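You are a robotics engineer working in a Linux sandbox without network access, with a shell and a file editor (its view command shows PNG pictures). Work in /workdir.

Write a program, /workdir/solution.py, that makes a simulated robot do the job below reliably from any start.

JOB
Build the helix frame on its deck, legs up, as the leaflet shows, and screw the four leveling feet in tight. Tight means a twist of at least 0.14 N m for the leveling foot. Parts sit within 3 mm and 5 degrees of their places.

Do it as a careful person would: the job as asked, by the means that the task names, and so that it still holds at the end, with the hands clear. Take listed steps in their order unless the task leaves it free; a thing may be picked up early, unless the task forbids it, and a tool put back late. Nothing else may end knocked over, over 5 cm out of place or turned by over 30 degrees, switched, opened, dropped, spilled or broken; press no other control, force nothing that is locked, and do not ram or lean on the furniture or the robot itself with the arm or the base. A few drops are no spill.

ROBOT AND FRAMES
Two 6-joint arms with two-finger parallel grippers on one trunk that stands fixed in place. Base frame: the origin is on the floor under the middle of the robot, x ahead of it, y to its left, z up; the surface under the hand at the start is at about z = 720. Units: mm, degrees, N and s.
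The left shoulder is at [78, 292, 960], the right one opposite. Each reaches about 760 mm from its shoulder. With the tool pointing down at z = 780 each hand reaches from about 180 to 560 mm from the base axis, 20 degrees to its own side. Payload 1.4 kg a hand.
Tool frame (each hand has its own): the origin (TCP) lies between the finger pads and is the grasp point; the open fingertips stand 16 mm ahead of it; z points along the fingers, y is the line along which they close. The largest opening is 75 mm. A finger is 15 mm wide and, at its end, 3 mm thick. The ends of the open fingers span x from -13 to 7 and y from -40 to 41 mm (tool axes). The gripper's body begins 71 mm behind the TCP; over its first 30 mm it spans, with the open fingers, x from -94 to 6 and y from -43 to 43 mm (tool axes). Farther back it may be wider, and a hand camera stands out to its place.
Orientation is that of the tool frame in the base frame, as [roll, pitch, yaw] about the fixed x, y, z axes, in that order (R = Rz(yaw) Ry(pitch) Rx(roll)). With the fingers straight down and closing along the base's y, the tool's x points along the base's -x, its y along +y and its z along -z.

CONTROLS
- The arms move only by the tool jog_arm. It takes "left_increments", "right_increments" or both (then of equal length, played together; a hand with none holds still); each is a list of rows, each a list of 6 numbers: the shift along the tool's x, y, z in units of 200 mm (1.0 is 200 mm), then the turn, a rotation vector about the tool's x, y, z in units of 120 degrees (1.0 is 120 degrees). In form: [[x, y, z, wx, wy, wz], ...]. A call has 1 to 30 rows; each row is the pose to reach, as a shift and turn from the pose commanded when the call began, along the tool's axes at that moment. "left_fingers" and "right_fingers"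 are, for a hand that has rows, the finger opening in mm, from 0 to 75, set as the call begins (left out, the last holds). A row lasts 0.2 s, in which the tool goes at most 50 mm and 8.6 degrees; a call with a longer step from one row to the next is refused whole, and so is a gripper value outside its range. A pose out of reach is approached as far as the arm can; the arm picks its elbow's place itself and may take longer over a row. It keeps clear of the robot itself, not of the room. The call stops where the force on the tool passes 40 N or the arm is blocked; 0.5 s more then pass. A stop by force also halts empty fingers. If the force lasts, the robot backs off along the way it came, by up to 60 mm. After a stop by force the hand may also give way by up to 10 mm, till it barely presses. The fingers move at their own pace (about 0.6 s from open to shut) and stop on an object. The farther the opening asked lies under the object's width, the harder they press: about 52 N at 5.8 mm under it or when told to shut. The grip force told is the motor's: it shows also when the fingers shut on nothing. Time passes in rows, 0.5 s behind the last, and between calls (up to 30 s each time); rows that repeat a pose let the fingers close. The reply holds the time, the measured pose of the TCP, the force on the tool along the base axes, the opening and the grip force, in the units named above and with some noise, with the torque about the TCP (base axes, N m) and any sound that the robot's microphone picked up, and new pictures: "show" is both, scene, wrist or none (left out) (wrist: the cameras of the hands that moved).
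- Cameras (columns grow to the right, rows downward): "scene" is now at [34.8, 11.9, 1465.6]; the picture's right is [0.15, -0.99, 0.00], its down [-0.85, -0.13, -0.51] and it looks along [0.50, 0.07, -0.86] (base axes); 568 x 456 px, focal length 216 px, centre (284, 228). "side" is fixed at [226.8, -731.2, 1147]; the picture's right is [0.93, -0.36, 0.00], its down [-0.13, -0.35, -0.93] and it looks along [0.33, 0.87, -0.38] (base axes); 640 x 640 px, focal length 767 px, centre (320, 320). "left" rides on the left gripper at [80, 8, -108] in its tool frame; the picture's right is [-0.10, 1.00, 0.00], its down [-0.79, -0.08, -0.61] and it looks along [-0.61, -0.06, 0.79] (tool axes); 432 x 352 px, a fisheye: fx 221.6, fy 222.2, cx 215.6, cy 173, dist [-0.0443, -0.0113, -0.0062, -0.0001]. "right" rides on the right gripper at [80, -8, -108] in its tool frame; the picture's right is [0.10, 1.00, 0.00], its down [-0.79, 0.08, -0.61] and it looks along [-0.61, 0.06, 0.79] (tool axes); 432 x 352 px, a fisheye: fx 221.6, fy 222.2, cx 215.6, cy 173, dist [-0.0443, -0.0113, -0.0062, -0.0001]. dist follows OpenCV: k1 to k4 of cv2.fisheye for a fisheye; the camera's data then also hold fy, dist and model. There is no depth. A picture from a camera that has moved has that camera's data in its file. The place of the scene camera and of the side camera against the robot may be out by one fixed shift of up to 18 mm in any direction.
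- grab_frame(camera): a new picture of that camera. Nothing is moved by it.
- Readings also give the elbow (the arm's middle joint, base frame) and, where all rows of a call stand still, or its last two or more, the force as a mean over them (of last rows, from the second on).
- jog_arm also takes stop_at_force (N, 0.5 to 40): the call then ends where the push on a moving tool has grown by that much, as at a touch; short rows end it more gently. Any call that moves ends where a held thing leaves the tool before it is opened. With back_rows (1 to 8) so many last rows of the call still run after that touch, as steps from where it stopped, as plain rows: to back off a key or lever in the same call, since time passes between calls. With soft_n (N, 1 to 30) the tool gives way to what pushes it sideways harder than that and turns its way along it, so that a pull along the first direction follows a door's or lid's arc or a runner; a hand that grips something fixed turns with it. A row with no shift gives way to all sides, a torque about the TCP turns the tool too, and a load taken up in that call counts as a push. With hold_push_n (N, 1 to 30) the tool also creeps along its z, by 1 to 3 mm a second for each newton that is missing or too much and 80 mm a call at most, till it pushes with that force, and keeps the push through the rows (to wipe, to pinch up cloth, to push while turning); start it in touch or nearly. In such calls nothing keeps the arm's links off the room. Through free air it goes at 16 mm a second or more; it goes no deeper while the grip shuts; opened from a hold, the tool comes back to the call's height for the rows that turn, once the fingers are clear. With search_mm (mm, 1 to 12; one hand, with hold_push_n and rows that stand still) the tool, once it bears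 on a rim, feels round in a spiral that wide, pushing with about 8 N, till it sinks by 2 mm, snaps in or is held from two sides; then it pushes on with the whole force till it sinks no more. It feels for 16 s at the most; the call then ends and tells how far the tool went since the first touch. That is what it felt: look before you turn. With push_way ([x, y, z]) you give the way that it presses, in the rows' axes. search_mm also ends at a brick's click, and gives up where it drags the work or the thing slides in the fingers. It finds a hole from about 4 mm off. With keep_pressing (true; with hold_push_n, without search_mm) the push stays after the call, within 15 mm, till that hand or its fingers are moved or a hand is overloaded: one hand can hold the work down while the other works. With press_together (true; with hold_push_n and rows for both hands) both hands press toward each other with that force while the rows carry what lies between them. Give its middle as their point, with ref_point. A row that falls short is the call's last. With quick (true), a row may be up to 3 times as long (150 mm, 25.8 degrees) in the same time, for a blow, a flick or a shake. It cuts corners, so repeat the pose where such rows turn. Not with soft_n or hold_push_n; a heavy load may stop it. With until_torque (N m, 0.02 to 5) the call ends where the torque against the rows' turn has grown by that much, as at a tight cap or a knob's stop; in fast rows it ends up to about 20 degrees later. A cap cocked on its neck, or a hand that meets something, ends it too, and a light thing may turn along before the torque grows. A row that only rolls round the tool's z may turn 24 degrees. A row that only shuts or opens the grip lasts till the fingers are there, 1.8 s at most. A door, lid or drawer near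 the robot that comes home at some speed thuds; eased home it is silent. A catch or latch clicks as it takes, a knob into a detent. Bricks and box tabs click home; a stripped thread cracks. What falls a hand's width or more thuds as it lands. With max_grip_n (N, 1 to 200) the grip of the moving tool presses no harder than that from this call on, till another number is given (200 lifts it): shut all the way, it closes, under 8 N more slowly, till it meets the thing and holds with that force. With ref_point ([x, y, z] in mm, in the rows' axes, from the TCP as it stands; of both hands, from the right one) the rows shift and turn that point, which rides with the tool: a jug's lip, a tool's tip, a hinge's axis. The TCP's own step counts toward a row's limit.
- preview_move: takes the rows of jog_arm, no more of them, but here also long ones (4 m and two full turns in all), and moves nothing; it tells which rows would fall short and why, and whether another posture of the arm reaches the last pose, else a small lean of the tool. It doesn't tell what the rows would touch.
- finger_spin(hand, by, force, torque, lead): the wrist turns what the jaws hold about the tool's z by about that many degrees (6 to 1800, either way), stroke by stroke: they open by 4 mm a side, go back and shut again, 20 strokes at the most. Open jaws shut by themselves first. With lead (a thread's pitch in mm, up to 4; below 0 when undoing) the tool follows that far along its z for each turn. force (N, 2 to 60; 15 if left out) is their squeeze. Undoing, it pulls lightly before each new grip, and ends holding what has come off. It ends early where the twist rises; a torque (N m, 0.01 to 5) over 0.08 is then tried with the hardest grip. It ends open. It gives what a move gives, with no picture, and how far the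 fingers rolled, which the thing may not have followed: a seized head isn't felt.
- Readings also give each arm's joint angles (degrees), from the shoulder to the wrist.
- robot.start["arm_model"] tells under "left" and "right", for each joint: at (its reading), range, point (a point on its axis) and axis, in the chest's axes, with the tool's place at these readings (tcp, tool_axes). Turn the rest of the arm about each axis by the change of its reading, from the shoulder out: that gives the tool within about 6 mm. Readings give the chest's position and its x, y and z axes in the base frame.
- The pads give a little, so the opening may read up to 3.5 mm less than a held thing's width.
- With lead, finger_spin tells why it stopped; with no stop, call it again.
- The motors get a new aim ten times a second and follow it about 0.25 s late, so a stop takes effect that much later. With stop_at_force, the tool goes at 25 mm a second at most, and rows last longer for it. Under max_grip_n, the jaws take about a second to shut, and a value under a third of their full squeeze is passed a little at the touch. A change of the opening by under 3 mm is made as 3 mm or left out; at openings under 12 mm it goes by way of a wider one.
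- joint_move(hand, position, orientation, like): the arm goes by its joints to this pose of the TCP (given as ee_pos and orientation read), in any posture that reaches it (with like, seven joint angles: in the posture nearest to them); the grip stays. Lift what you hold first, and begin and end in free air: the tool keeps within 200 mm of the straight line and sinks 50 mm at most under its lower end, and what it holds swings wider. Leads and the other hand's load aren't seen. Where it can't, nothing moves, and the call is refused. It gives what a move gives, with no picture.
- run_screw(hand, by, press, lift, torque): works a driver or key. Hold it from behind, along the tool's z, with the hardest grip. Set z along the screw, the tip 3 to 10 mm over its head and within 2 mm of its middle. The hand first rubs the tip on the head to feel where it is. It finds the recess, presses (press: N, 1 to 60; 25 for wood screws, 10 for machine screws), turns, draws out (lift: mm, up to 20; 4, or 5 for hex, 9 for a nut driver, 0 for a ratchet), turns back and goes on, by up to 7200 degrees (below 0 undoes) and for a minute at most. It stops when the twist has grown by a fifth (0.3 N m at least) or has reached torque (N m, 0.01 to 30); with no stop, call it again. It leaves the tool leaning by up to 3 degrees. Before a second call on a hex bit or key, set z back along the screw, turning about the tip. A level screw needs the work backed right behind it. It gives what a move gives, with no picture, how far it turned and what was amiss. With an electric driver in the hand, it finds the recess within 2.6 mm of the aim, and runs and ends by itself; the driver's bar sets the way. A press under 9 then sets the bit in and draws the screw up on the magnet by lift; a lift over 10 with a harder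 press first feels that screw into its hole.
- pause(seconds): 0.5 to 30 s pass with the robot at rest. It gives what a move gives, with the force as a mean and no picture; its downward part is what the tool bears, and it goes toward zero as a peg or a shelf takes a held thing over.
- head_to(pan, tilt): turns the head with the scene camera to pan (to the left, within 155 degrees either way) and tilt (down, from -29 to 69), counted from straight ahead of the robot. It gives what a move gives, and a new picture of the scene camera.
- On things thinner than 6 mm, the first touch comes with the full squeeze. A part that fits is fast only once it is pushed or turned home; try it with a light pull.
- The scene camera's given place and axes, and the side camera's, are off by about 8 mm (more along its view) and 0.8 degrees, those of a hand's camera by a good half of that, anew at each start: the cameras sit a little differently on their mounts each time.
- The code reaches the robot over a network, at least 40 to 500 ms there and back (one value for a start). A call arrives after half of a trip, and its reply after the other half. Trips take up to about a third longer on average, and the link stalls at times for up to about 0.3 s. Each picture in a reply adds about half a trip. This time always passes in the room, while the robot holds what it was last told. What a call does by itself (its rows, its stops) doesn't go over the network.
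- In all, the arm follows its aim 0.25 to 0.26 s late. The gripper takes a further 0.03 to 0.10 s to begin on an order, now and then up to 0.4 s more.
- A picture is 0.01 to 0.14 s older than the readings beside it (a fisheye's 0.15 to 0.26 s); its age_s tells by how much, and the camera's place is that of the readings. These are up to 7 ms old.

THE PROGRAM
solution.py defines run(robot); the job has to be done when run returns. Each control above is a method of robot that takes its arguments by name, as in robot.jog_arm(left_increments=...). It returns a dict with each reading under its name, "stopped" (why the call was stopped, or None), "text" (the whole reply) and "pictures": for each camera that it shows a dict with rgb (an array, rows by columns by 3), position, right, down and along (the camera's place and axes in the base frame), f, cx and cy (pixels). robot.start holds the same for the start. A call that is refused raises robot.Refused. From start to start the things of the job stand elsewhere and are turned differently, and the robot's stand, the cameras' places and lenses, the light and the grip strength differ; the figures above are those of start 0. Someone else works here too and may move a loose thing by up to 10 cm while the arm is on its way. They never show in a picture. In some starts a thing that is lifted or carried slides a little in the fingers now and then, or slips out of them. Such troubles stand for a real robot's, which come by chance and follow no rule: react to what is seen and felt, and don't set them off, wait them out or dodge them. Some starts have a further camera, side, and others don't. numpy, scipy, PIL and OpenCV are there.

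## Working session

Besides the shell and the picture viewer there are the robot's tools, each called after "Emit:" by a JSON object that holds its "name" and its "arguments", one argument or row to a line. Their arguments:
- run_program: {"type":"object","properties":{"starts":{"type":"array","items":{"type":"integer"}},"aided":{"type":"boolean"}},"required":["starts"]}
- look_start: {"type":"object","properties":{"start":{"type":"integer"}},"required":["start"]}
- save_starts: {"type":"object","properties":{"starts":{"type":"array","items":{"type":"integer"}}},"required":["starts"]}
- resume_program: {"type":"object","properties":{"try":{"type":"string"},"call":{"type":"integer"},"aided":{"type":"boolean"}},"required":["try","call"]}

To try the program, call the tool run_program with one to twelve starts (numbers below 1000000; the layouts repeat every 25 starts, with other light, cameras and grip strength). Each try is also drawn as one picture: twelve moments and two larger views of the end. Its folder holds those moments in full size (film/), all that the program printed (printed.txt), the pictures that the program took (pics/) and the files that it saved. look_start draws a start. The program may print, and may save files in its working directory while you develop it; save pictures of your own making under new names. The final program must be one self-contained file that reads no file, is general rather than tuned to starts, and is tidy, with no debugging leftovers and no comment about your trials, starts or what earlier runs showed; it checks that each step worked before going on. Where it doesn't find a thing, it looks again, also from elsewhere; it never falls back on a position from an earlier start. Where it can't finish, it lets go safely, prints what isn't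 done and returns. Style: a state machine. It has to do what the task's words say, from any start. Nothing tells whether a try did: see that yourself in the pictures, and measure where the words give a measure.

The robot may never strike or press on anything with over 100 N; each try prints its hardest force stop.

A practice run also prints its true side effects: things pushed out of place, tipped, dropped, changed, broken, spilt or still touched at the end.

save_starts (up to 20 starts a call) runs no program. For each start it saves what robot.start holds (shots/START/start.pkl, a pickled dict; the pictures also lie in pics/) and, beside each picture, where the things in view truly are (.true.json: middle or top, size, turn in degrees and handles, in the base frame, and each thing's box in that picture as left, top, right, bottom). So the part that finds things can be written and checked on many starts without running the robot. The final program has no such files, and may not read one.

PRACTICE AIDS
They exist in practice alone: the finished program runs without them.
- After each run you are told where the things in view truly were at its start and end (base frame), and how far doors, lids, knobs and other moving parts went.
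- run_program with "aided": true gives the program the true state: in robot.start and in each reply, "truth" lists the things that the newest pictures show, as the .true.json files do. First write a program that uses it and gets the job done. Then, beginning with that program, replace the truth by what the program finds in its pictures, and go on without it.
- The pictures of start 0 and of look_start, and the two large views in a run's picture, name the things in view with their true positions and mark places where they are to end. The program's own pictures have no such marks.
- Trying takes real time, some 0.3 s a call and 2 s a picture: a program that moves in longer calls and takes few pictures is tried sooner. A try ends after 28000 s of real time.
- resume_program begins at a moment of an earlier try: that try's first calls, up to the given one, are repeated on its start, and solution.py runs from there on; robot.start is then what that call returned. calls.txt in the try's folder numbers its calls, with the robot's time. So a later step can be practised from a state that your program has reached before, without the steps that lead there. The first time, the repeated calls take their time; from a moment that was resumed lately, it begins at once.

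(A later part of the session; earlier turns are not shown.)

```bash
cd /workdir/dev; sed -n 361,700p src/90_job.py
```

```text
            return self.choose
        grasps = np.array([down((i * x, j * y, 38), yaw + flip, tilt) for i in (1, -1) for j in (1, -1)
                           for x, y, yaw in ((101, 89, 90), (119, 71, 0)) for flip in (0, 180) for tilt in range(-20, 41, 10)])
        tools, beyond = world.frame("deck") @ grasps, way + np.clip(way / 2, -5, 5)
        scores = {hand: np.minimum(planner.ease(hand, tools, 28, relief, 50), world.room(hand, shift(*beyond) @ tools))
                  - 0.02 * tools[:, 0, 3] + 8 * -tools[:, 2, 2] for hand in HANDS}
        hand = max(HANDS, key=lambda side: scores[side].max())
        arm, grasp = self.arms[hand], grasps[scores[hand].argmax()]
        self.approach(hand, shift(z=50) @ world.frame("deck") @ grasp, 28)
        if not self.look([hand], wide=True).sound:
            raise Setback("the deck is not where it was", self.survey)
        self.pulls += 1
        arm.settle(world.frame("deck") @ grasp)
        arm.grip(0, max_grip_n=200)
        if abs(arm.opening - JOIST_WIDTH) < 3:
            start, hold = arm.tool, inv(arm.tool) @ world.frame("deck")
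            lever = (start[:3, 3] - world.frame("deck")[:3, 3])[1]
            aside = shift(y=beyond[1]) @ start
            line = arm.line(aside, 4) + arm.line(nudge(start, np.r_[beyond, 0, 0, -0.022 * lever]), 5, aside)
            arm.play(arm.shaken(line, 1.0))
            arm.relax()
            world.place("deck", arm.tool @ hold, (5, 5, 1.5))
        arm.grip(28)
        arm.slide(shift(z=70) @ arm.tool, show=True)
        if not self.look([hand], wide=True).sound:
            raise Setback("the deck is not where it was pulled to", self.survey)
        return self.draw_deck

    def choose(self):
        """Decides what comes next, in the leaflet's order."""
        world = self.world
        self.tries += 0.25
        name = next((name for name in KINDS if world.free_seats(name)), None)
        if name is None or self.tries > PATIENCE:
            return self.give_up if name else self.finish
        parts, seats = [part for part in world.parts(name) if not part.done], world.free_seats(name)
        missing, known = [part for part in parts if part.lost], [part for part in parts if not part.lost]
        for self.part in known:
            if not self.part.sure:
                return self.study
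            if self.is_seated(self.part) and self.part.seat == self.part.target:
                return self.screw if name == "foot" else self.tick
        begun = [part for part in known if part.target in seats
                 and (name != "foot" or part.parent in HANDS or part.seat is not None)]
        route = None
        if begun:
            route = self.planner.next_route(begun[:1], [begun[0].target])
        elif known and all(part.searches > 1 for part in missing):
            route = self.planner.next_route(known, seats)
        if route:
            self.route, self.part, route.part.target = route, route.part, route.seat
            return self.carry_on if route.part.parent in HANDS else self.take
        if any(part.searches < 5 for part in missing):
            self.part = missing[0]
            return self.search
        for part in known:
            part.sure = False
        self.tries += 4
        raise Setback(f"no {name} can be taken", self.survey)

    def take(self):
        world, route, part = self.world, self.route, self.part
        arm, kind = self.arms[route.hand], KINDS[part.kind]

        def goal():
            return world.pose(part) @ kind.grasps[route.grasp]

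        planned = goal()
        self.approach(arm.hand, shift(z=kind.lift) @ planned, kind.openings[route.grasp])
        if not self.sight(part) or change(planned, goal()) > 9:
            raise self.miss(f"the {part.kind} lies otherwise than thought")
        arm.settle(goal(), show=True)
        self.look(self.eyes, {} if part.kind == "foot" else {part: np.array(IN_BERTH[part.kind]) / 2})
        off = norm(gap(arm.tool, goal())[:3])
        if off > 1.8 and arm.reach(goal(), 2.5, 2) > 4.5 or not self.clasp(arm.hand, route.grasp):
            arm.grip(kind.openings[route.grasp])
            arm.slide(shift(z=kind.lift) @ arm.tool)
            raise self.miss(f"the fingers missed the {part.kind}")
        arm.slide(shift(z=kind.lift) @ arm.tool, 6)
        self.check_grip(arm.hand)
        return self.carry_on if route.stop is None else self.choose

    def miss(self, trouble):
        """The setback of a failed take: the part is to be looked at again, and taken in another way."""
        part, grasps = self.part, KINDS[self.part.kind].grasps
        unlike = np.linalg.norm((grasps - grasps[self.route.grasp]) * (2, 2, 2, 0.04), axis=(1, 2))
        part.sure, part.shunned = False, part.shunned + 6 * np.exp(-unlike ** 2 / 2)
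        return Setback(trouble, self.choose)

    def carry_on(self):
        return self.lay_down if self.route.stop is None else self.hand_over if self.route.passed else self.bring

    def lay_down(self):
        """Lays the held part down in an open spot."""
        part, pose = self.part, self.planner.clearing(self.part)
        self.approach(part.parent, shift(z=KINDS[part.kind].lift) @ pose @ inv(part.pose))
        self.look(self.eyes)
        self.put(pose)
        part.sure, part.astray, part.shape = False, True, part.shape.astray
        return self.choose

    def hand_over(self):
        """Passes the held part to the other hand."""
        world, part, kind = self.world, self.part, KINDS[self.part.kind]
        giver, taker = self.arms[part.parent], self.arms[other(part.parent)]
        meeting, grasp = self.planner.meeting(part, self.route.stop)
        part.failures[True] += 1
        if meeting is None:
            raise Setback(f"the {part.kind} can't be handed over", self.choose)

        def goal(back):
            return world.pose(part) @ kind.grasps[grasp] @ shift(z=-back)

        def break_off(trouble):
            taker.slide(taker.tool @ shift(z=-STAND_OFF - carry(inv(goal(0)), taker.tool[:3, 3])[2]))
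            self.check_grip(giver.hand)
            return Setback(trouble, self.choose)

        self.park(taker.hand, meeting)
        self.travel(giver.hand, meeting)
        giver.settle(meeting)
        self.check_grip(giver.hand)
        planned, opening = goal(0), kind.openings[grasp] + 6
        self.travel(taker.hand, goal(STAND_OFF), opening, True)
        self.eyes = [taker.hand] + [giver.hand] * (part.kind != "foot")
        for back, doubt in ((28, 2.5), (0, 1.0)):
            world.loosen((taker.hand, "play"), doubt * np.array([1, 1, 1, 0.2, 0.2, 0.2]))
            if not self.check_hold(True)[1] or change(planned, goal(0)) > 20 or world.room(taker.hand, goal(0)) < 0:
                raise break_off(f"the other hand doesn't see the {part.kind} where it should be")
            taker.reach(goal(back), 2.5, 2, show=back > 0)
        if not self.clasp(taker.hand, grasp):
            taker.grip(opening)
            raise break_off(f"the other hand missed the {part.kind}")
        giver.grip(giver.opening + PARTING + 1)
        giver.slide(giver.tool @ shift(z=-STAND_OFF))
        self.check_grip(taker.hand)
        self.park(giver.hand)
        return self.choose

    def bring(self):
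        """Carries the part to just over its stop, and measures how it lies in the fingers."""
        part, kind, stop = self.part, KINDS[self.part.kind], self.route.stop
        part.astray, part.shape = False, kind.shape
        part.like, before = kind.turns[self.planner.puts_held(part, stop, self.planner.relief()).argmax()], part.pose
        self.approach(part.parent, self.over_seat(np.zeros(3), kind.lift))
        self.watch()
        self.check_work(True)
        if change(before, part.pose) > 6:
            raise Setback(f"the {part.kind} has slid in the fingers", self.choose)
        if stop < len(kind.seats):
            return self.seat
        self.put(shift(z=-1.5) @ self.world.frame("deck") @ self.seat_pose(part, stop))
        return self.choose

    def seat(self):
        """Lowers the part, feeling its way past each ledge on which it may catch."""
        part = self.part
        arm, steps = self.arms[part.parent], ledges(part.kind, self.route.stop)
        arm.reach(self.over_seat(steps[0][1], steps[0][0] + 10), 2.5, 2, show=True)
        self.check_work(False)
        home = all(self.pass_ledge(level, offset) for level, offset in steps)
        if home:
            self.shake(arm.line(self.over_seat(np.zeros(3), -6), 2.5))
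        self.world.loosen("deck", (1.5, 1.5, 0.4))
        self.check_hold(part.kind == "foot")
        if home and self.height() < max(3.5, 0.4 * steps[-1][0]):
            return self.let_go
        arm.slide(shift(z=KINDS[part.kind].lift - self.height()) @ arm.tool, 4)
        self.check_grip(arm.hand)
        part.failures[False] += 1
        raise Setback(f"the {part.kind} didn't go home", self.choose)

    def over_seat(self, offset, height, yaw=0.0):
        """The tool's pose at which the held part is this far beside and above its stop."""
        place = shift(*offset + height * EZ) @ self.seat_pose(self.part, self.route.stop) @ turn(z=yaw)
        return self.world.frame("deck") @ place @ inv(self.part.pose)

    def height(self):
        return self.misfit(self.part, self.route.stop)[:, 2].max()

    def shake(self, poses):
        arm = self.arms[self.part.parent]
        poses = poses + poses[-1:] * (len(poses) % 2)
        arm.play(arm.shaken(poses + poses[-1:], [1.6] * len(poses) + [0]))
        self.check_grip(arm.hand)

    def pass_ledge(self, level, offset):
        """Goes down past a ledge: straight, then rubbing in a spiral or hopping to where the opening is likeliest."""
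        part, seat = self.part, self.route.stop
        arm = self.arms[part.parent]
        if self.height() > level + 12:
            arm.reach(self.over_seat(offset, level + 9), 2.5, 2, show=True)
            self.look([arm.hand])
        if self.height() > level - 4:
            self.shake([self.over_seat(offset, h) for h in np.arange(min(self.height(), level + 5), level - 8.1, -1.1)])
        chances = np.exp(-(PROBES ** 2).sum(1) / 6)
        aim = bias = np.zeros(3)
        for attempt in range(8):
            top = self.height()
            if top < level - 3.5:
                return True
            if attempt % 3 == 0 and part.kind != "foot":
                turns = zip(np.linspace(2, 5, 23), np.arange(23) * 0.8 + attempt)
                self.shake([self.over_seat(offset + radius * np.array([math.cos(a), math.sin(a), 0]), top - 3.5, 0.6 * math.sin(2.3 * a))
                            for radius, a in turns] + [self.over_seat(offset, h) for h in np.linspace(top - 4, level - 8, 5)])
                continue
            landed = self.misfit(part, seat).mean(0) * (1, 1, 0) - offset
            chances = chances * (1 - 0.7 * np.exp(-((PROBES - landed) ** 2).sum(1) / 2.5))
            bias, aim = np.clip(bias + 0.3 * (aim - landed), -3, 3), PROBES[chances.argmax()]
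            arm.settle(self.over_seat(offset + aim + bias, top + 5), show=attempt % 3 == 1)
            if attempt % 3 == 1:
                self.world.loosen("deck", (1.5, 1.5, 0.4))
                self.check_work(False)
            self.shake([self.over_seat(offset + aim + bias, h) for h in np.arange(top + 4, level - 7.1, -1.1)])
        return self.height() < level - 3.5

    def let_go(self):
        """Opens the fingers, draws back and checks that the part stands in its seat."""
        part, kind, seat = self.part, KINDS[self.part.kind], self.route.stop
        arm = self.arms[part.parent]
        arm.relax()
        arm.grip(part.width + 16)
        self.leave(part)
        part.parent, part.pose, part.seat, part.sure = "deck", self.seat_pose(part, seat), seat, False
        arm.slide(shift(z=kind.lift) @ arm.tool, show=True)
        self.world.loosen("deck", (1, 1, 0.3))
        part.sure = self.sight(part) and self.is_seated(part)
        return self.choose

    def tick(self):
        part = self.part
        if part.kind.endswith("joist"):
            part.pose = self.seat_pose(part, part.seat)
        part.done, self.tries = True, 0
        print(f"{part.kind} {part.seat + 1} is in place")
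        return self.choose

    # ------------------------------------------------------------ screwing

    def screw(self):
        """Brings a hand over a foot that stands in its leg."""
        foot = self.part
        foot.pose = self.seat_pose(foot, foot.seat)
        hand, tilt, yaws = self.planner.stroke(foot)
        if hand is None:
            raise Setback("no hand can turn the foot", self.survey)
        self.turner = Turner(self.arms[hand], foot, self.leg_in(foot.seat), tilt, yaws)
        self.approach(hand, self.turner.tool(40), 50)
        if not self.look(self.eyes, {self.turner.leg: IN_SEAT["leg"]}).sound:
            raise Setback("the deck is not where it was", self.survey)
        self.arms[hand].settle(self.turner.tool(6))
        return self.spin

    def regrip(self, yaw, force):
        turner, arm = self.turner, self.turner.arm
        turner.go_back(yaw)
        self.world.loosen("deck", (1, 1, 0.3))
        self.look(self.eyes, {turner.leg: np.array(IN_SEAT["leg"]) / 2})
        if norm(gap(arm.tool, turner.tool())[:3]) > 2:
            arm.reach(turner.tool(), 2, 2)
        arm.grip(0, max_grip_n=force)
        self.wind(0)

    def wind(self, by):
        turner = self.turner
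        if by:
            turner.turn(by)
        if not turner.grips:
            turner.release()
            turner.arm.slide(shift(z=45) @ turner.arm.tool)
            self.world.loosen("deck", (4, 4, 1))
            turner.foot.sure = False
            raise Setback("the fingers are off the foot", self.choose)

    def spin(self):
        """One stroke with a light grip, which slips when the foot is snug; near the thread's end in small steps."""
        turner, foot, snug = self.turner, self.part, False
        if foot.turned > 2.5 * TURNS:
            raise Setback("the foot doesn't get tight", self.give_up)
        self.regrip(turner.yaws[0], 15)
        while turner.yaw > turner.yaws[-1] + 6 and not snug:
            by = min(np.clip(TURNS - 100 - foot.turned, 12, 120), turner.yaw - turner.yaws[-1])
            self.wind(by)
            snug = turner.strain > 0.11 + 0.003 * turner.tilt
            turner.idling += [turner.twist] * bool(not snug and foot.turned < TURNS - 60)
        turner.release()
        return self.tighten if snug or foot.turned > TURNS + 60 else self.spin

    def tighten(self):
        """Turns on with a hard grip, in steps that the wrist's give takes up, till the twist is ample."""
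        turner, foot, felt = self.turner, self.part, 0.0
        self.regrip(turner.yaws[len(turner.yaws) // 4], 55)
        last, floor = max(turner.yaw - 40, turner.yaws[-1]), 0.15 + 0.002 * turner.tilt
        while turner.yaw > last and felt < 0.45:
            self.wind(2.5)
            felt = felt + turner.strain - floor if turner.strain > floor else 0.0
        turner.release()
        if felt < 0.45:
            return self.spin
        turner.arm.slide(shift(z=45) @ turner.arm.tool, show=True)
        foot.pose = shift(z=-THREAD) @ self.seat_pose(foot, foot.seat)
        self.world.loosen("deck", (3, 3, 1))
        if not (self.sight(foot) and foot.turned > TURNS - 150):
            if not self.examine(foot, self.world.pose(foot)):
                foot.sure = False
                raise Setback("the foot is not in its leg", self.choose)
            if self.misfit(foot, foot.seat)[0, 2] > 2.0 - THREAD:
                raise Setback("the foot is stiff, but not down", self.screw)
        return self.tick

    # ------------------------------------------------------------ mishaps and the end

    def recover(self):
        """Lifts the hands clear and looks everything over again."""
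        for hand, arm in self.arms.items():
            if arm.tool[2, 3] < 930:
                arm.slide(shift(z=50) @ arm.tool, fingers=None if self.world.held(hand) else max(arm.opening, 30))
        return self.survey

    def give_up(self):
        if any(self.world.held(hand) for hand in HANDS):
            self.lay_down()
        return self.finish

    def finish(self):
        for hand in HANDS:
            self.park(hand)
        return self.report

    def report(self):
        undone = ", ".join(f"{len(seats)} x {name}" for name in KINDS if (seats := self.world.free_seats(name)))
        print(f"not done: {undone}" if undone else "the frame is built and its feet are tight")


def run(robot):
    Job(robot).run()
```

```bash
cd /workdir/dev; cat src/25_parts.py; cat src/70_screw.py; cat g1.py
```

```text
# ---------------------------------------------------------------- the parts of the kit

TABLE = 720.0
DECK_TOP = 9.0
FRAME_TOP = DECK_TOP + 40
LONG_ROWS, CROSS_ROWS = (-105.0, 0.0, 105.0), (-135.0, 0.0, 135.0)
POCKETS = [(x, y) for x in (-118.0, 118.0) for y in (-88.0, 88.0)]
LEG_HEIGHT, LEG_WIDTH = 100.0, 24.0
JOIST_WIDTH = 9.0
RACK_FLOOR = 6.0
HEAD, HEAD_RADIUS, STUD, STUD_RADIUS = 13.5, 15.0, 12.0, 4.0  # a foot's origin is the middle of its head
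THREAD = 5.0  # how high a foot stands over its seat before it is turned


def top_edges(points, along, face):
    return face[:, 2] > 0.5


def make_deck():
    boxes = [box(span(0, 330), span(0, 270), (0, DECK_TOP))]
    for i, j in itertools.product((1, -1), repeat=2):
        boxes += [box((i * 96.5, i * 105.5), (j * 66.5, j * 99), (DECK_TOP, 41)),
                  box((i * 105.5, i * 129), (j * 66.5, j * 75.5), (DECK_TOP, 41))]
    slots = [box(span(x, 30.4), span(y, 9.3), (-1, DECK_TOP + 0.01)) for x in (-60, 60) for y in LONG_ROWS]
    return Shape(boxes, slots, 3.0, lambda p: np.where(p[:, 2:] < 20, ORANGE, (0, 0.6, 0.8)), top_edges)


def make_joist(long):
    """A joist along x, with the origin in the middle of its top. Among other wood only its top shows well."""
    thick = span(0, JOIST_WIDTH)
    if long:
        boxes = [box(span(0, 320), thick, (-40, 0))] + [box(span(x, 30), thick, (-47, -40)) for x in (-60, 60)]
        notches = [box(span(x, 9.6), thick, (-20, 1)) for x in CROSS_ROWS]
    else:
        boxes = [box(span(0, 260), thick, (-40, 0))]
        notches = [box(span(x, 9.6), thick, (-41, -20)) for x in LONG_ROWS]
    joist = Shape(boxes, notches, 3.0, keep=lambda points, along, face: points[:, 2] > -0.1)
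    joist.whole, joist.astray = Shape(boxes, notches, 3.0), Shape(boxes, notches, 3.0)
    joist.astray.signed[:] = False
    return joist


def make_leg():
    """A leg with the origin in the middle of its top, where a grey insert with a dark hole sits."""
    leg = Shape([box(span(0, LEG_WIDTH), span(0, LEG_WIDTH), (-LEG_HEIGHT, 0))], step=2.5)
    leg.signed[:] = False
    leg.add_ring(9.2, (-0.6, 0, 0.8))
    leg.add_ring(4.15, np.negative(LIGHT))
    return leg


DECK, LEG = make_deck(), make_leg()
LONG_JOIST, CROSS_JOIST = make_joist(True), make_joist(False)
FOOT = Shape([box(span(0, a), span(0, b), span(0, HEAD)) for a, b in ((30, 12), (23, 23), (12, 30))]
             + [box(span(0, 2 * STUD_RADIUS), span(0, 2 * STUD_RADIUS), (-HEAD / 2 - STUD, 0))],
             keep=lambda p, along, face: np.zeros(len(p), bool))
JOIST_RACK = Shape([box(span(0, 340), span(0, 250), (0, RACK_FLOOR))], step=5.0, tint=ORANGE, keep=top_edges,
                   extras=[box(span(x, 20), span(0, 250), (0, 28)) for x in (-90, 90)])
LEG_RACK = Shape([box(span(0, 280), span(0, 200), (0, RACK_FLOOR)),
                  box(span(0, 260), span(-50, 50), (RACK_FLOOR, 22)),
                  box(span(0, 260), span(50, 24), (RACK_FLOOR, 22))],
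                 step=4.0, tint=lambda p: np.where(p[:, 2:] < 10, ORANGE, LIGHT), keep=top_edges)
JOIST_BERTHS = [("long joist" if i < 3 else "cross joist", shift(0, 42 * i - 105, 55)) for i in range(6)]
LEG_BERTHS = [shift(x, -50, RACK_FLOOR + LEG_HEIGHT) for x in (-105, -35, 35, 105)]

# ---------------------------------------------------------------- the gripper

FINGER_Z = [-52, -45, -30, -15, -10, -5, 5, 14]
FINGER_THICKNESS = [23.85, 21.3, 15.0, 8.65, 7.0, 6.2, 4.4, 2.75]
FINGER_FRONT = 6.5


def make_finger(side):
    """What the hand's camera sees of a finger's outline, with the pad at y = 0."""
    z = np.arange(13.5, -52, -1.5)
    outer = np.c_[z * 0 + FINGER_FRONT, side * np.interp(z, FINGER_Z, FINGER_THICKNESS), z]
    back = np.linspace((-12.7, 0, 6), (-27.8, 0, -16), 22)
    tip = np.linspace((FINGER_FRONT, side * 0.6, 14.6), (FINGER_FRONT, side * 1.4, 14.6), 3)
    lines = [(outer, EX, side * EY), (back, -side * EY, (-0.82, 0, 0.57)), (tip, EX, EZ)]
    along = np.vstack([np.gradient(line, axis=0) for line, _, _ in lines])
    face, flank = (np.vstack([np.tile(entry[i], (len(entry[0]), 1)) for entry in lines]) for i in (1, 2))
    along /= np.linalg.norm(along, axis=1)[:, None]
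    return Outline(np.vstack([outer, back, tip]), along, face, flank, (-0.7, -0.55, -0.4), black=True)


FINGERS = {side: make_finger(side) for side in (1, -1)}


def make_hand_points():
    """Points on the surface of one finger (pad at y = 0, outer side toward +y) and of the body."""
    z = np.array([16, 12, 7, 2, -4, -10, -17, -24, -31, -38, -44, -50, -60, -70])
    back = np.interp(z, [-70, -60, -48, -42, -30, -16, 6, 16], [-55, -102, -102, -80, -55, -33, -15, -8])
    thick = np.interp(z, FINGER_Z, FINGER_THICKNESS)
    finger = [(x, y, h) for h, b, t in zip(z, back, thick)
              for x in np.linspace(7, b, 2 + int((7 - b) / 10)) for y in np.linspace(0, t, 2 + int(t / 10))]
    body = [(x, y, h) for x in np.linspace(-94, 6, 6) for y in np.linspace(-46, 46, 6) for h in (-71, -100)]
    camera = [(x, y, h) for x in (72, 90, 108) for y in (-24, 0, 24) for h in (-98, -132)]
    stalk = [(x, 0, -116) for x in (10, 30, 50)]
    wrist = [(-44 + 32 * math.cos(a), 32 * math.sin(a), h) for a in np.arange(8) * math.pi / 4
             for h in (-125, -155, -190)]
    return np.array(finger, float), np.array(body + camera + stalk + wrist, float)


FINGER_POINTS, BODY_POINTS = make_hand_points()
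FINGER_LAYERS = [FINGER_POINTS[np.isin(FINGER_POINTS[:, 2], levels)] for levels in itertools.pairwise(np.unique(FINGER_POINTS[:, 2]))]
BALL = np.array([unit(np.array(corner)) for corner in itertools.product((-1, 0, 1), repeat=3) if any(corner)]) * 1.05
HAND_CORNERS = np.array([(x, side * y, z) for side in (1, -1) for x, y, z in (
    (7, 28, 16), (-10, 28, 16), (7, 48, -50), (-102, 48, -48), (-94, 46, -100), (108, 24, -98), (108, 24, -132))], float)
CAMERA = np.array([80.0, 0, -108])
HAND_BALLS = np.array([(-44, 0, -190, 38), (-44, 0, -140, 38), (90, 0, -115, 32), (35, 0, -116, 18),  # middle and radius
                       *((x, y, -80, 36) for x in (-68, -18) for y in (-22, 22))], float)
FINGER_BALLS = np.array([(-5, 2, -2, 20), (-20, 8, -38, 28), (-70, 8, -52, 26)], float)
LIMB_BALLS = np.array([*((1 - t, t, 0) for t in np.linspace(0, 1, 6)), (0, 0, 1)])  # shares of elbow, hinge and wrist
LIMB_RADIUS = 45.0


def hand_points(opening):
    finger = FINGER_POINTS + (0, opening / 2, 0)
    return np.vstack([finger, finger * (1, -1, 1), BODY_POINTS])


def mask_hand(view, tool, opening):
    """Takes the hand that carries the camera out of the usable part of its picture."""
    mask = np.zeros(view.usable.shape, np.uint8)
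    finger = FINGER_POINTS + (0, opening / 2, 0)
    body = np.array([(x, y, z) for x in (8, -94) for y in np.linspace(-52, 52, 5) for z in (-64, -150)])
    for points in (finger, finger * (1, -1, 1), body):
        pixels = view.pixels(carry(tool, points))
        cv2.fillConvexPoly(mask, cv2.convexHull(np.rint(pixels).astype(np.int32)), 1)
    view.bar(np.where(cv2.dilate(mask, np.ones((5, 5), np.uint8)), 0, np.inf))


def mask_arm(view, joints, tool, opening):
    """Takes an arm that stands between the camera and the table out of the usable part of a picture."""
    eye, nearest, shapes = inv(view.pose), np.full(view.usable.shape, np.inf, np.float32), []
    limbs = np.vstack([np.linspace(a, b, 12) for a, b in zip(joints[:4], joints[1:5])])
    for middles, radius in ((limbs, 50), (carry(tool, BODY_POINTS), 14)):
        shapes += [middle + radius * BALL for middle in carry(eye, middles)]
    shapes += [carry(eye @ tool, (layer + (0, opening / 2, 0)) * (1, side, 1)) for layer in FINGER_LAYERS for side in (1, -1)]
    for far, shape in sorted(zip([np.linalg.norm(shape, axis=1).min() for shape in shapes], shapes), key=lambda entry: -entry[0]):
        if shape[:, 2].min() > 1:
            cv2.fillConvexPoly(nearest, cv2.convexHull(np.rint(view.project(shape)).astype(np.int32)), far)
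    view.usable = view.usable & (ndimage.minimum_filter(nearest, 7) == np.inf)
    view.bar(nearest)
# ---------------------------------------------------------------- turning a foot

TURNS = 1440.0  # degrees that a foot takes to run down its thread


class Turner:
    """Turns the foot in a leg about its own axis with one hand; yaws falls clockwise over one stroke."""

    def __init__(self, arm, foot, leg, tilt, yaws):
        self.arm, self.foot, self.leg, self.tilt, self.yaws = arm, foot, leg, tilt, yaws
        self.yaw, self.idling = yaws[0], [0.05]

    @property
    def top(self):
        return self.arm.world.pose(self.leg)[:3, 3]

    @property
    def grips(self):
        return abs(self.arm.opening - 2 * HEAD_RADIUS + 1.5) < 3.5 and not self.arm.reply["stopped"]

    @property
    def twist(self):
        return self.arm.torque(self.top)

    @property
    def strain(self):
        """The twist, in N m, beyond what the wrist and the thread take while the foot runs freely."""
        return self.twist - np.median(self.idling)

    def tool(self, rise=0.0, yaw=None):
        height = HEAD / 2 + THREAD * max(0.0, 1 - self.foot.turned / TURNS) + 0.085 * self.tilt + rise
        return shift(*self.top + height * EZ) @ head_grasp(self.yaw if yaw is None else yaw, self.tilt, 3.5)

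    def sweep(self, yaw, rise):
        yaws, self.yaw = np.linspace(self.yaw, yaw, 3 + int(abs(yaw - self.yaw) / 16)), yaw
        return self.arm.led([self.tool(rise, step) for step in yaws])[1:]

    def go_back(self, yaw):
        """Swings the open fingers to a yaw, and takes a picture there."""
        aims = self.sweep(yaw, 3)
        self.arm.play(aims + self.arm.shaken([self.tool()] * 9, [*np.linspace(1.5, 0.6, 8), 0]), show=True, quick=True)

    def turn(self, by):
        self.foot.turned += by
        aims = self.sweep(self.yaw - by, -2)
        self.arm.play(aims if by > 5 else aims[-1:], quick=True)

    def release(self):
        self.arm.play(self.arm.shaken([shift(z=1.5) @ self.arm.tool] * 3, [1, 1, 0]), fingers=50)
from rp import *
R,O=load('018_start22')
for n in range(57,66):
    nm,k,r=R[n];print(n,nm,{a:(len(b) if isinstance(b,list) and len(b)>7 or 'incr' in a else b) for a,b in k.items()},r.get('left_joint angles'),r.get('right_joint angles'),r.get('left_elbow'),r.get('right_elbow'),r.get('left_ee_pos'),r.get('right_ee_pos'))
print(R[60][2]['text'][-400:])
for n in (61,65,123,124,185):
  for o in [o for o in O if o['n']==n][:1]:
    W,V,F=state(R,o);W.held('right').width=24
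    g=W.gaps('left',W.tool('left'),W.tool('right'));i,j=np.unravel_index(g.argmin(),g.shape);print(n,g.min(),i,j,'joints L',W.joints('left').round().tolist(),'R',W.joints('right').round().tolist())
```

```bash
cd /workdir/dev; cat src/30_view.py; cat rp.py; cat sub.py
```

```text
# ---------------------------------------------------------------- pictures

class View:
    """One picture with its lens and the camera pose that came with it."""

    def __init__(self, picture):
        self.rgb = np.asarray(picture["rgb"])
        self.image = cv2.GaussianBlur(self.rgb.astype(np.float32), (0, 0), 0.6)
        self.focal = np.array([picture["f"], picture.get("fy", picture["f"])], float)
        self.centre = np.array([picture["cx"], picture["cy"]], float)
        self.dist = picture.get("dist")
        axes = np.array([picture["right"], picture["down"], picture["along"]], float).T
        self.given = rigid(square_up(axes), picture["position"])
        self.pose = self.given
        self.inside = np.zeros(self.rgb.shape[:2], bool)
        self.inside[3:-3, 3:-3] = True
        if self.dist is not None:
            rows, columns = np.indices(self.inside.shape)
            self.inside &= np.hypot(columns - self.centre[0], rows - self.centre[1]) < 0.95 * self.focal[0]
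        self.depth = np.where(self.inside, np.inf, 0)  # how far each pixel sees before the robot is in the way
        self.open, self.usable = self.inside, self.inside & ~self._robot()

    def bar(self, depth):
        self.depth = np.minimum(self.depth, depth)
        self.open = self.depth == np.inf
        self.usable = self.usable & self.open

    def _robot(self):
        """The robot's large black parts, and the black corners of a fisheye picture."""
        top = self.image.max(2)
        chroma = top - self.image.min(2)
        white = np.percentile(top, 90)
        dark = ((top < 0.42 * white) & (chroma < 0.3 * top + 4)).astype(np.uint8)
        dark = cv2.morphologyEx(dark, cv2.MORPH_OPEN, np.ones((2, 2), np.uint8))
        _, labels, stats, _ = cv2.connectedComponentsWithStats(dark)
        large = stats[:, cv2.CC_STAT_AREA] > 2500
        large[0] = False
        return cv2.dilate(large[labels].astype(np.uint8), np.ones((7, 7), np.uint8)) > 0

    def _bend(self, angle):
        t = angle * angle
        k = self.dist
        return angle * (1 + t * (k[0] + t * (k[1] + t * (k[2] + t * k[3]))))

    def project(self, points):
        """Pixels of points given in the camera's frame."""
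        xy, z = points[..., :2], points[..., 2:]
        if self.dist is None:
            return xy / np.maximum(z, 1.0) * self.focal + self.centre
        radius = np.linalg.norm(xy, axis=-1, keepdims=True) + 1e-9
        angle = np.arctan2(radius, z)
        bent = self._bend(np.minimum(angle, 1.3)) + np.maximum(angle - 1.3, 0)
        return xy * bent / radius * self.focal + self.centre

    def rays(self, pixels):
        """Unit directions of pixels, in the camera's frame."""
        xy = (np.asarray(pixels, float) - self.centre) / self.focal
        radius = np.linalg.norm(xy, axis=-1, keepdims=True) + 1e-9
        angle = np.arctan(radius)
        if self.dist is not None:
            grid = np.linspace(0, 1.3, 400)
            angle = np.interp(radius, self._bend(grid), grid)
        return np.concatenate([xy / radius * np.sin(angle), np.cos(angle)], -1)

    def pixels(self, points):
        """Pixels of points given in the base frame."""
        return self.project(carry(inv(self.pose), points))

    def on_level(self, pixels, z):
        """Where the rays of these pixels meet the level z."""
        ray = self.rays(pixels) @ self.pose[:3, :3].T
        eye = self.pose[:3, 3]
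        return eye + ray * (z - eye[2]) / np.minimum(ray[..., 2:], -1e-3)

    def sample(self, pixels, image=None):
        image = self.image if image is None else image
        flat = np.asarray(pixels, np.float32).reshape(-1, 2)
        padded = np.zeros((-(-max(len(flat), 1) // 512) * 512, 2), np.float32)
        padded[:len(flat)] = flat
        out = cv2.remap(image, padded.reshape(-1, 512, 2), None, cv2.INTER_LINEAR, borderMode=cv2.BORDER_REPLICATE)
        return out.reshape(-1, *image.shape[2:])[:len(flat)].reshape(*np.shape(pixels)[:-1], *image.shape[2:])

    def clear(self, pixels, mask=None):
        mask = self.usable if mask is None else mask
        p = np.rint(pixels).astype(int)
        inside = (p >= 0).all(-1) & (p[..., 0] < mask.shape[1]) & (p[..., 1] < mask.shape[0])
        return inside & mask[p[..., 1].clip(0, mask.shape[0] - 1), p[..., 0].clip(0, mask.shape[1] - 1)]


# ---------------------------------------------------------------- fitting shapes to edges

class Trace:
    """The edge points of one shape that a view shows, and where the picture has them."""

    def __init__(self, view, bodies, index):
        shape, pose = bodies[index][:2]
        self.view, self.index, self.pose = view, index, pose
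        self.weight = bodies[index][2]
        eye = inv(pose)[:3, 3]
        sight = eye - shape.points
        sight /= np.linalg.norm(sight, axis=1)[:, None]
        face, flank = (sight * shape.face).sum(1), (sight * shape.flank).sum(1)
        pixels = view.project(carry(pose, shape.points))
        self.mask = view.inside if shape.black else view.usable
        pick = np.flatnonzero(((face > 0.1) | (flank > 0.1) & ~shape.flat) & view.clear(pixels, self.mask))
        for other, other_pose, _ in bodies:
            if len(pick) and not shape.black:
                into = inv(other_pose) @ pose
                pick = pick[~other.hides(carry(into, eye), carry(into, shape.points[pick]))]
        points = shape.points[pick]
        tangent = view.project(carry(pose, points + shape.along[pick])) - pixels[pick]
        scale = np.linalg.norm(tangent, axis=1) + 1e-9
        tangent /= scale[:, None]
        normal = tangent[:, ::-1] * (1, -1)
        outward = ((view.project(carry(pose, points + shape.flank[pick])) - pixels[pick]) * normal).sum(1)
        self.normal = normal * np.where(outward < 0, -1, 1)[:, None]
        self.tangent, self.points, self.pick, self.shape = tangent, points, pick, shape
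        self.signed = shape.signed[pick] & ((face[pick] > 0.1) | shape.black)
        self.tint = shape.tint[pick]
        sliver = (abs(flank[pick] - 0.03) < 0.04) & ~shape.flat[pick] & (not shape.black)  # its two edges get mixed up
        self.trust = np.where(self.signed, 1.0, 0.5) * np.clip(scale / 0.7, 0.15, 1.0) * np.where(sliver, 0.3, 1.0)
        self.start = pixels[pick]

    def scan(self, reach):
        """Edge strength along each point's normal, in steps of half a pixel."""
        steps = np.arange(-2 * reach - 2, 2 * reach + 3) / 2
        line = self.start[:, None] + steps[:, None] * self.normal[:, None]
        profile = sum(self.view.sample(line + side * self.tangent[:, None]) for side in (-1.2, 0, 1.2)) / 3
        drop = (profile[:, :-2] - profile[:, 2:]) / (profile[:, 1:-1].mean(2, keepdims=True) + 25)
        raw = profile[:, :-2] - profile[:, 2:]
        signed = self.signed[:, None]
        self.sharp = np.where(signed, (raw * self.tint[:, None]).sum(2), np.linalg.norm(raw, axis=2))
        self.strength = np.where(signed, (drop * self.tint[:, None]).sum(2), np.linalg.norm(drop, axis=2))
        self.strength = np.maximum(self.strength, 0) * self.view.clear(line[:, 1:-1], self.mask)
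        self.steps = steps[1:-1]

    def match(self, reach):
        """Picks the likeliest edge within reach pixels of each point."""
        self.scan(reach)
        s = self.sharp
        peak = (s[:, 1:-1] >= s[:, :-2]) & (s[:, 1:-1] > s[:, 2:])
        strength = np.minimum(self.strength[:, 1:-1], 0.25) * peak
        best = (strength * np.exp(-0.5 * (self.steps[1:-1] / (0.7 * reach)) ** 2)).argmax(1)
        rows = np.arange(len(s))
        a, b, c = (s[rows, best + i] for i in range(3))
        self.offset = self.steps[best + 1] + 0.25 * (a - c) / np.minimum(a - 2 * b + c, -1e-6)
        self.quality = np.clip((strength[rows, best] - 0.025) / 0.1, 0, 1)
        self.offset[self.quality == 0] = 0

    def sensitivity(self):
        """Pixels that each point moves along its normal as the shape shifts and turns (mm, degrees)."""
        seen = carry(self.pose, self.points)
        slope = np.array([((self.view.project(seen + 0.01 * axis) - self.start) * self.normal).sum(1) / 0.01
                          for axis in np.eye(3)]).T
        return np.hstack([slope, np.radians(np.cross(seen - self.pose[:3, 3], slope))])


class Fit:
    """Fits parameters so that shapes lie on the edges that one or more views show.

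    layout(x) gives, for each view, a list of (shape, pose in the camera's frame, weight); a
    shape of weight 0 only hides others. sigma is how far each parameter is likely to be from 0.
    """

    def __init__(self, views, layout, sigma, start=None):
        self.views, self.layout = views, layout
        self.sigma = np.array(sigma, float)
        self.x = np.zeros(len(sigma)) if start is None else np.array(start, float)
        self.motions = None

    def _trace(self):
        self.traces = [(v, Trace(view, bodies, i))
                       for v, (view, bodies) in enumerate(zip(self.views, self.layout(self.x)))
                       for i, body in enumerate(bodies) if body[2] > 0]

    def _jacobian(self):
        if self.motions is None:
            scenes = [self.layout(self.x + step) for step in np.eye(len(self.x)) * 0.01]
            self.motions = [np.array([gap(t.pose, scene[v][t.index][1]) for scene in scenes]).T / 0.01
                            for v, t in self.traces]
        return np.vstack([t.sensitivity() @ motion for (_, t), motion in zip(self.traces, self.motions)])

    def _joined(self, name):
        return np.concatenate([getattr(t, name) for _, t in self.traces])

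    def refine(self, reaches=(6, 4, 3, 2, 2)):
        self.motions = None
        for reach in reaches:
            self._trace()
            for _, trace in self.traces:
                trace.match(reach)
            jacobian, offset = self._jacobian(), self._joined("offset")
            base = np.concatenate([t.quality * t.trust * t.weight for _, t in self.traces])
            step = np.zeros(len(self.x))
            for width in np.geomspace(0.6 * reach, 0.22 * reach, 5):
                weight = base / (1 + ((offset - jacobian @ step) / width) ** 2) ** 2
                self.normal = jacobian.T @ (jacobian * weight[:, None]) + np.diag(self.sigma ** -2)
                step = np.linalg.solve(self.normal, jacobian.T @ (weight * offset) - self.x / self.sigma ** 2)
            self.x = self.x + step
            rest = np.split(offset - jacobian @ step, np.cumsum([len(t.points) for _, t in self.traces])[:-1])
            for (_, trace), residual in zip(self.traces, rest):
                trace.residual = residual
                trace.good = (abs(residual) < 0.8) & (trace.quality > 0.15)
        self.spread = np.sqrt(np.diag(np.linalg.inv(self.normal)))
        return self

    def support(self, index=None, view=None):
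        """The share of the visible edge that was found where it should be, and its amount."""
        chosen = [t for v, t in self.traces if index in (None, t.index) and view in (None, v)]
        found = sum((t.trust * t.good).sum() for t in chosen)
        return found / (sum(t.trust.sum() for t in chosen) + 1e-6), found

    def search(self, scale=1.0, reach=24, seeds=3, draws=1500):
        """Looks for the best fit within about scale times sigma of the present parameters."""
        self._trace()
        for _, trace in self.traces:
            trace.scan(reach)
        trust = np.concatenate([t.trust * t.weight for _, t in self.traces]).astype(np.float32)
        if len(trust) < 10:
            return self.refine((2,))
        strength = np.minimum(self._joined("strength"), 0.15)
        jacobian = (2 * self._jacobian()).astype(np.float32)
        rng = np.random.default_rng(0)
        few = rng.permutation(len(trust))[:400]
        strength, jacobian, trust = strength[few], jacobian[few], trust[few]
        rows, middle = np.arange(len(few))[:, None], strength.shape[1] // 2
        sigma = self.sigma * scale

        def scores(steps, blur):
            table = ndimage.gaussian_filter1d(ndimage.maximum_filter1d(strength, int(blur) + 1), blur, mode="constant")
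            table[:, [0, -1]] = 0
            at = np.rint(jacobian @ steps.T.astype(np.float32) + middle).astype(int).clip(0, 2 * middle)
            return trust @ table[rows, at] / trust.sum() - 0.0005 * ((steps / sigma) ** 2).sum(1)

        steps = rng.normal(size=(draws, len(sigma))) * sigma
        steps[0] = 0
        for blur in (6.0, 4.0, 3.0, 2.0):
            steps = steps[np.argsort(-scores(steps, blur))[:draws // 25]]
            shape = np.linalg.inv(jacobian.T @ jacobian / (len(few) * blur ** 2) + np.diag(sigma ** -2.0))
            jitter = rng.normal(size=(len(steps) * 24, len(sigma))) @ np.linalg.cholesky(shape).T * 0.6
            steps = np.vstack([steps, np.repeat(steps, 24, axis=0) + jitter])
        starts = []
        for step in steps[np.argsort(-scores(steps, 2.0))]:
            if all(np.std(jacobian @ (step - other)) > 5 for other in starts):
                starts.append(step)
            if len(starts) == seeds:
                break
        origin, results = self.x, []
        for step in starts:
            self.x = origin + step
            share, amount = self.refine((5, 3, 2)).support()
            results.append((share * amount ** 0.5, self.x))
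        self.x = max(results, key=lambda result: result[0])[1]
        return self.refine((3, 2, 2))
"""replays a run with its own solution.py and stores the state before every observe in RUN/obs.pkl;
   load(run) gives (R, obs); state(R,o) rebuilds a World of the present source for one of them."""
from devlib import *
import copy
class Done(Exception): pass
class Fake:
    class Refused(Exception): pass
    def __init__(s,R): s.R=R;s.start=R[0][2];s.n=0
    def __getattr__(s,name):
        def call(**k):
            s.n+=1
            if s.n>=len(s.R) or s.R[s.n][0]!=name: raise Done(f'{s.n} {name}')
            return dict(s.R[s.n][2])
        return call
def rundir(run): return run if os.path.isdir(str(run)) else glob.glob(f'/workdir/runs/{run}')[0]
def make(run):
    d=rundir(run);R=records(d);g={'OFFLINE':True,'__name__':'sol'};exec(compile(open(d+'/solution.py').read(),'sol','exec'),g)
    g['log']=lambda *a:None;g['_print']=lambda *a:None;robot=Fake(R);obs=[];W=g['World'];oo=W.observe;ov=W.view
    def view(self,reply,camera):
        v=ov(self,reply,camera);v.call=next(i for i in range(robot.n,-1,-1) if camera in (R[i][2].get('pictures') or {}) and R[i][2]['pictures'][camera] is reply['pictures'][camera]);return v
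    def observe(self,views,free=None,wide=False):
        obs.append(dict(n=robot.n,mean=self.mean.copy(),cov=self.cov.copy(),angles=dict(self.angles),openings=dict(self.openings),wide=wide,
            items=[(i.kind,i.parent,i.pose.copy(),i.seat,i.lost) for i in self.items],views=[(v.camera,v.call) for v in views],
            free={self.items.index(i):s for i,s in (free or {}).items()},scene=self.scene_camera))
        return oo(self,views,free,wide)
    W.observe=observe;W.view=view
    try: g['run'](robot)
    except Done as e: print('replay ended',e)
    pickle.dump(obs,open(d+'/obs.pkl','wb'))
def load(run):
    d=rundir(run)
    if os.path.exists(d+'/obs.stream'):
        O=[];f=open(d+'/obs.stream','rb')
        while True:
            try: O.append(pickle.load(f));O[-1]['cov']=O[-1]['cov'].astype(float)
            except Exception: return records(d),O
    if not os.path.exists(d+'/obs.pkl'): make(run)
    return records(d),pickle.load(open(d+'/obs.pkl','rb'))
def state(R,o):
    W=World(R[0][2]);W.mean,W.cov,W.angles,W.openings,W.scene_camera=o['mean'].copy(),o['cov'].copy(),dict(o['angles']),dict(o['openings']),o['scene']
    for k,p,pose,seat,lost in o['items']:
        sh=DECK if k=='deck' else {'joist rack':JOIST_RACK,'leg rack':LEG_RACK}[p] if k=='rack' else KINDS[k].shape
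        it=Item(k,sh,p,pose.copy(),lost);it.seat=seat;W.items.append(it)
    for it,a in zip(W.items,o.get('astray',[])):
        if a: it.astray,it.shape=True,it.shape.astray
    return W,[W.view(R[c][2],cam) for cam,c in o['views']],{W.items[i]:s for i,s in o['free'].items()}
def redo(R,o):
    W,V,F=state(R,o);old=W.accept(W.measure(V,F,o['wide']));return W,old,F
load=functools.lru_cache(None)(load)
def show(pairs,sc=2,cols=3,crop=None):
    ims=[]
    for run,n in [(r,n) for r,ns in pairs for n in ns]:
        R,O=load(run)
        o=next(o for o in O if o['n']==n);W,V,F=state(R,o)
        keep={i:i.pose for i in F};fit=W.measure(V,F,o['wide'])
        for i,p in keep.items(): i.pose=p
        im=overlay(fit,0,sc)
        if crop and F:
            i=list(F)[0];c=(V[0].pixels(carry(W.pose(i),(0,0,-25 if i.kind=='leg' else 0)))*sc).astype(int);im=cv2.getRectSubPix(im,(crop,crop),(float(c[0]),float(c[1])))
        cv2.putText(im,str(n),(5,20),0,.7,(0,255,255),2);ims.append(im)
    sheet(ims,cols)
if __name__=='__main__':
    for r in sys.argv[1:]: make(r)
def sub(f,a,b,n=1):
    f='/workdir/dev/'+f;s=open(f).read();assert s.count(a)>=1,(f,a);open(f,'w').write(s.replace(a,b,n))
def cut(f,a,b,new):
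    f='/workdir/dev/'+f;s=open(f).read();i=s.index(a);j=s.index(b,i);open(f,'w').write(s[:i]+new+s[j:])
```

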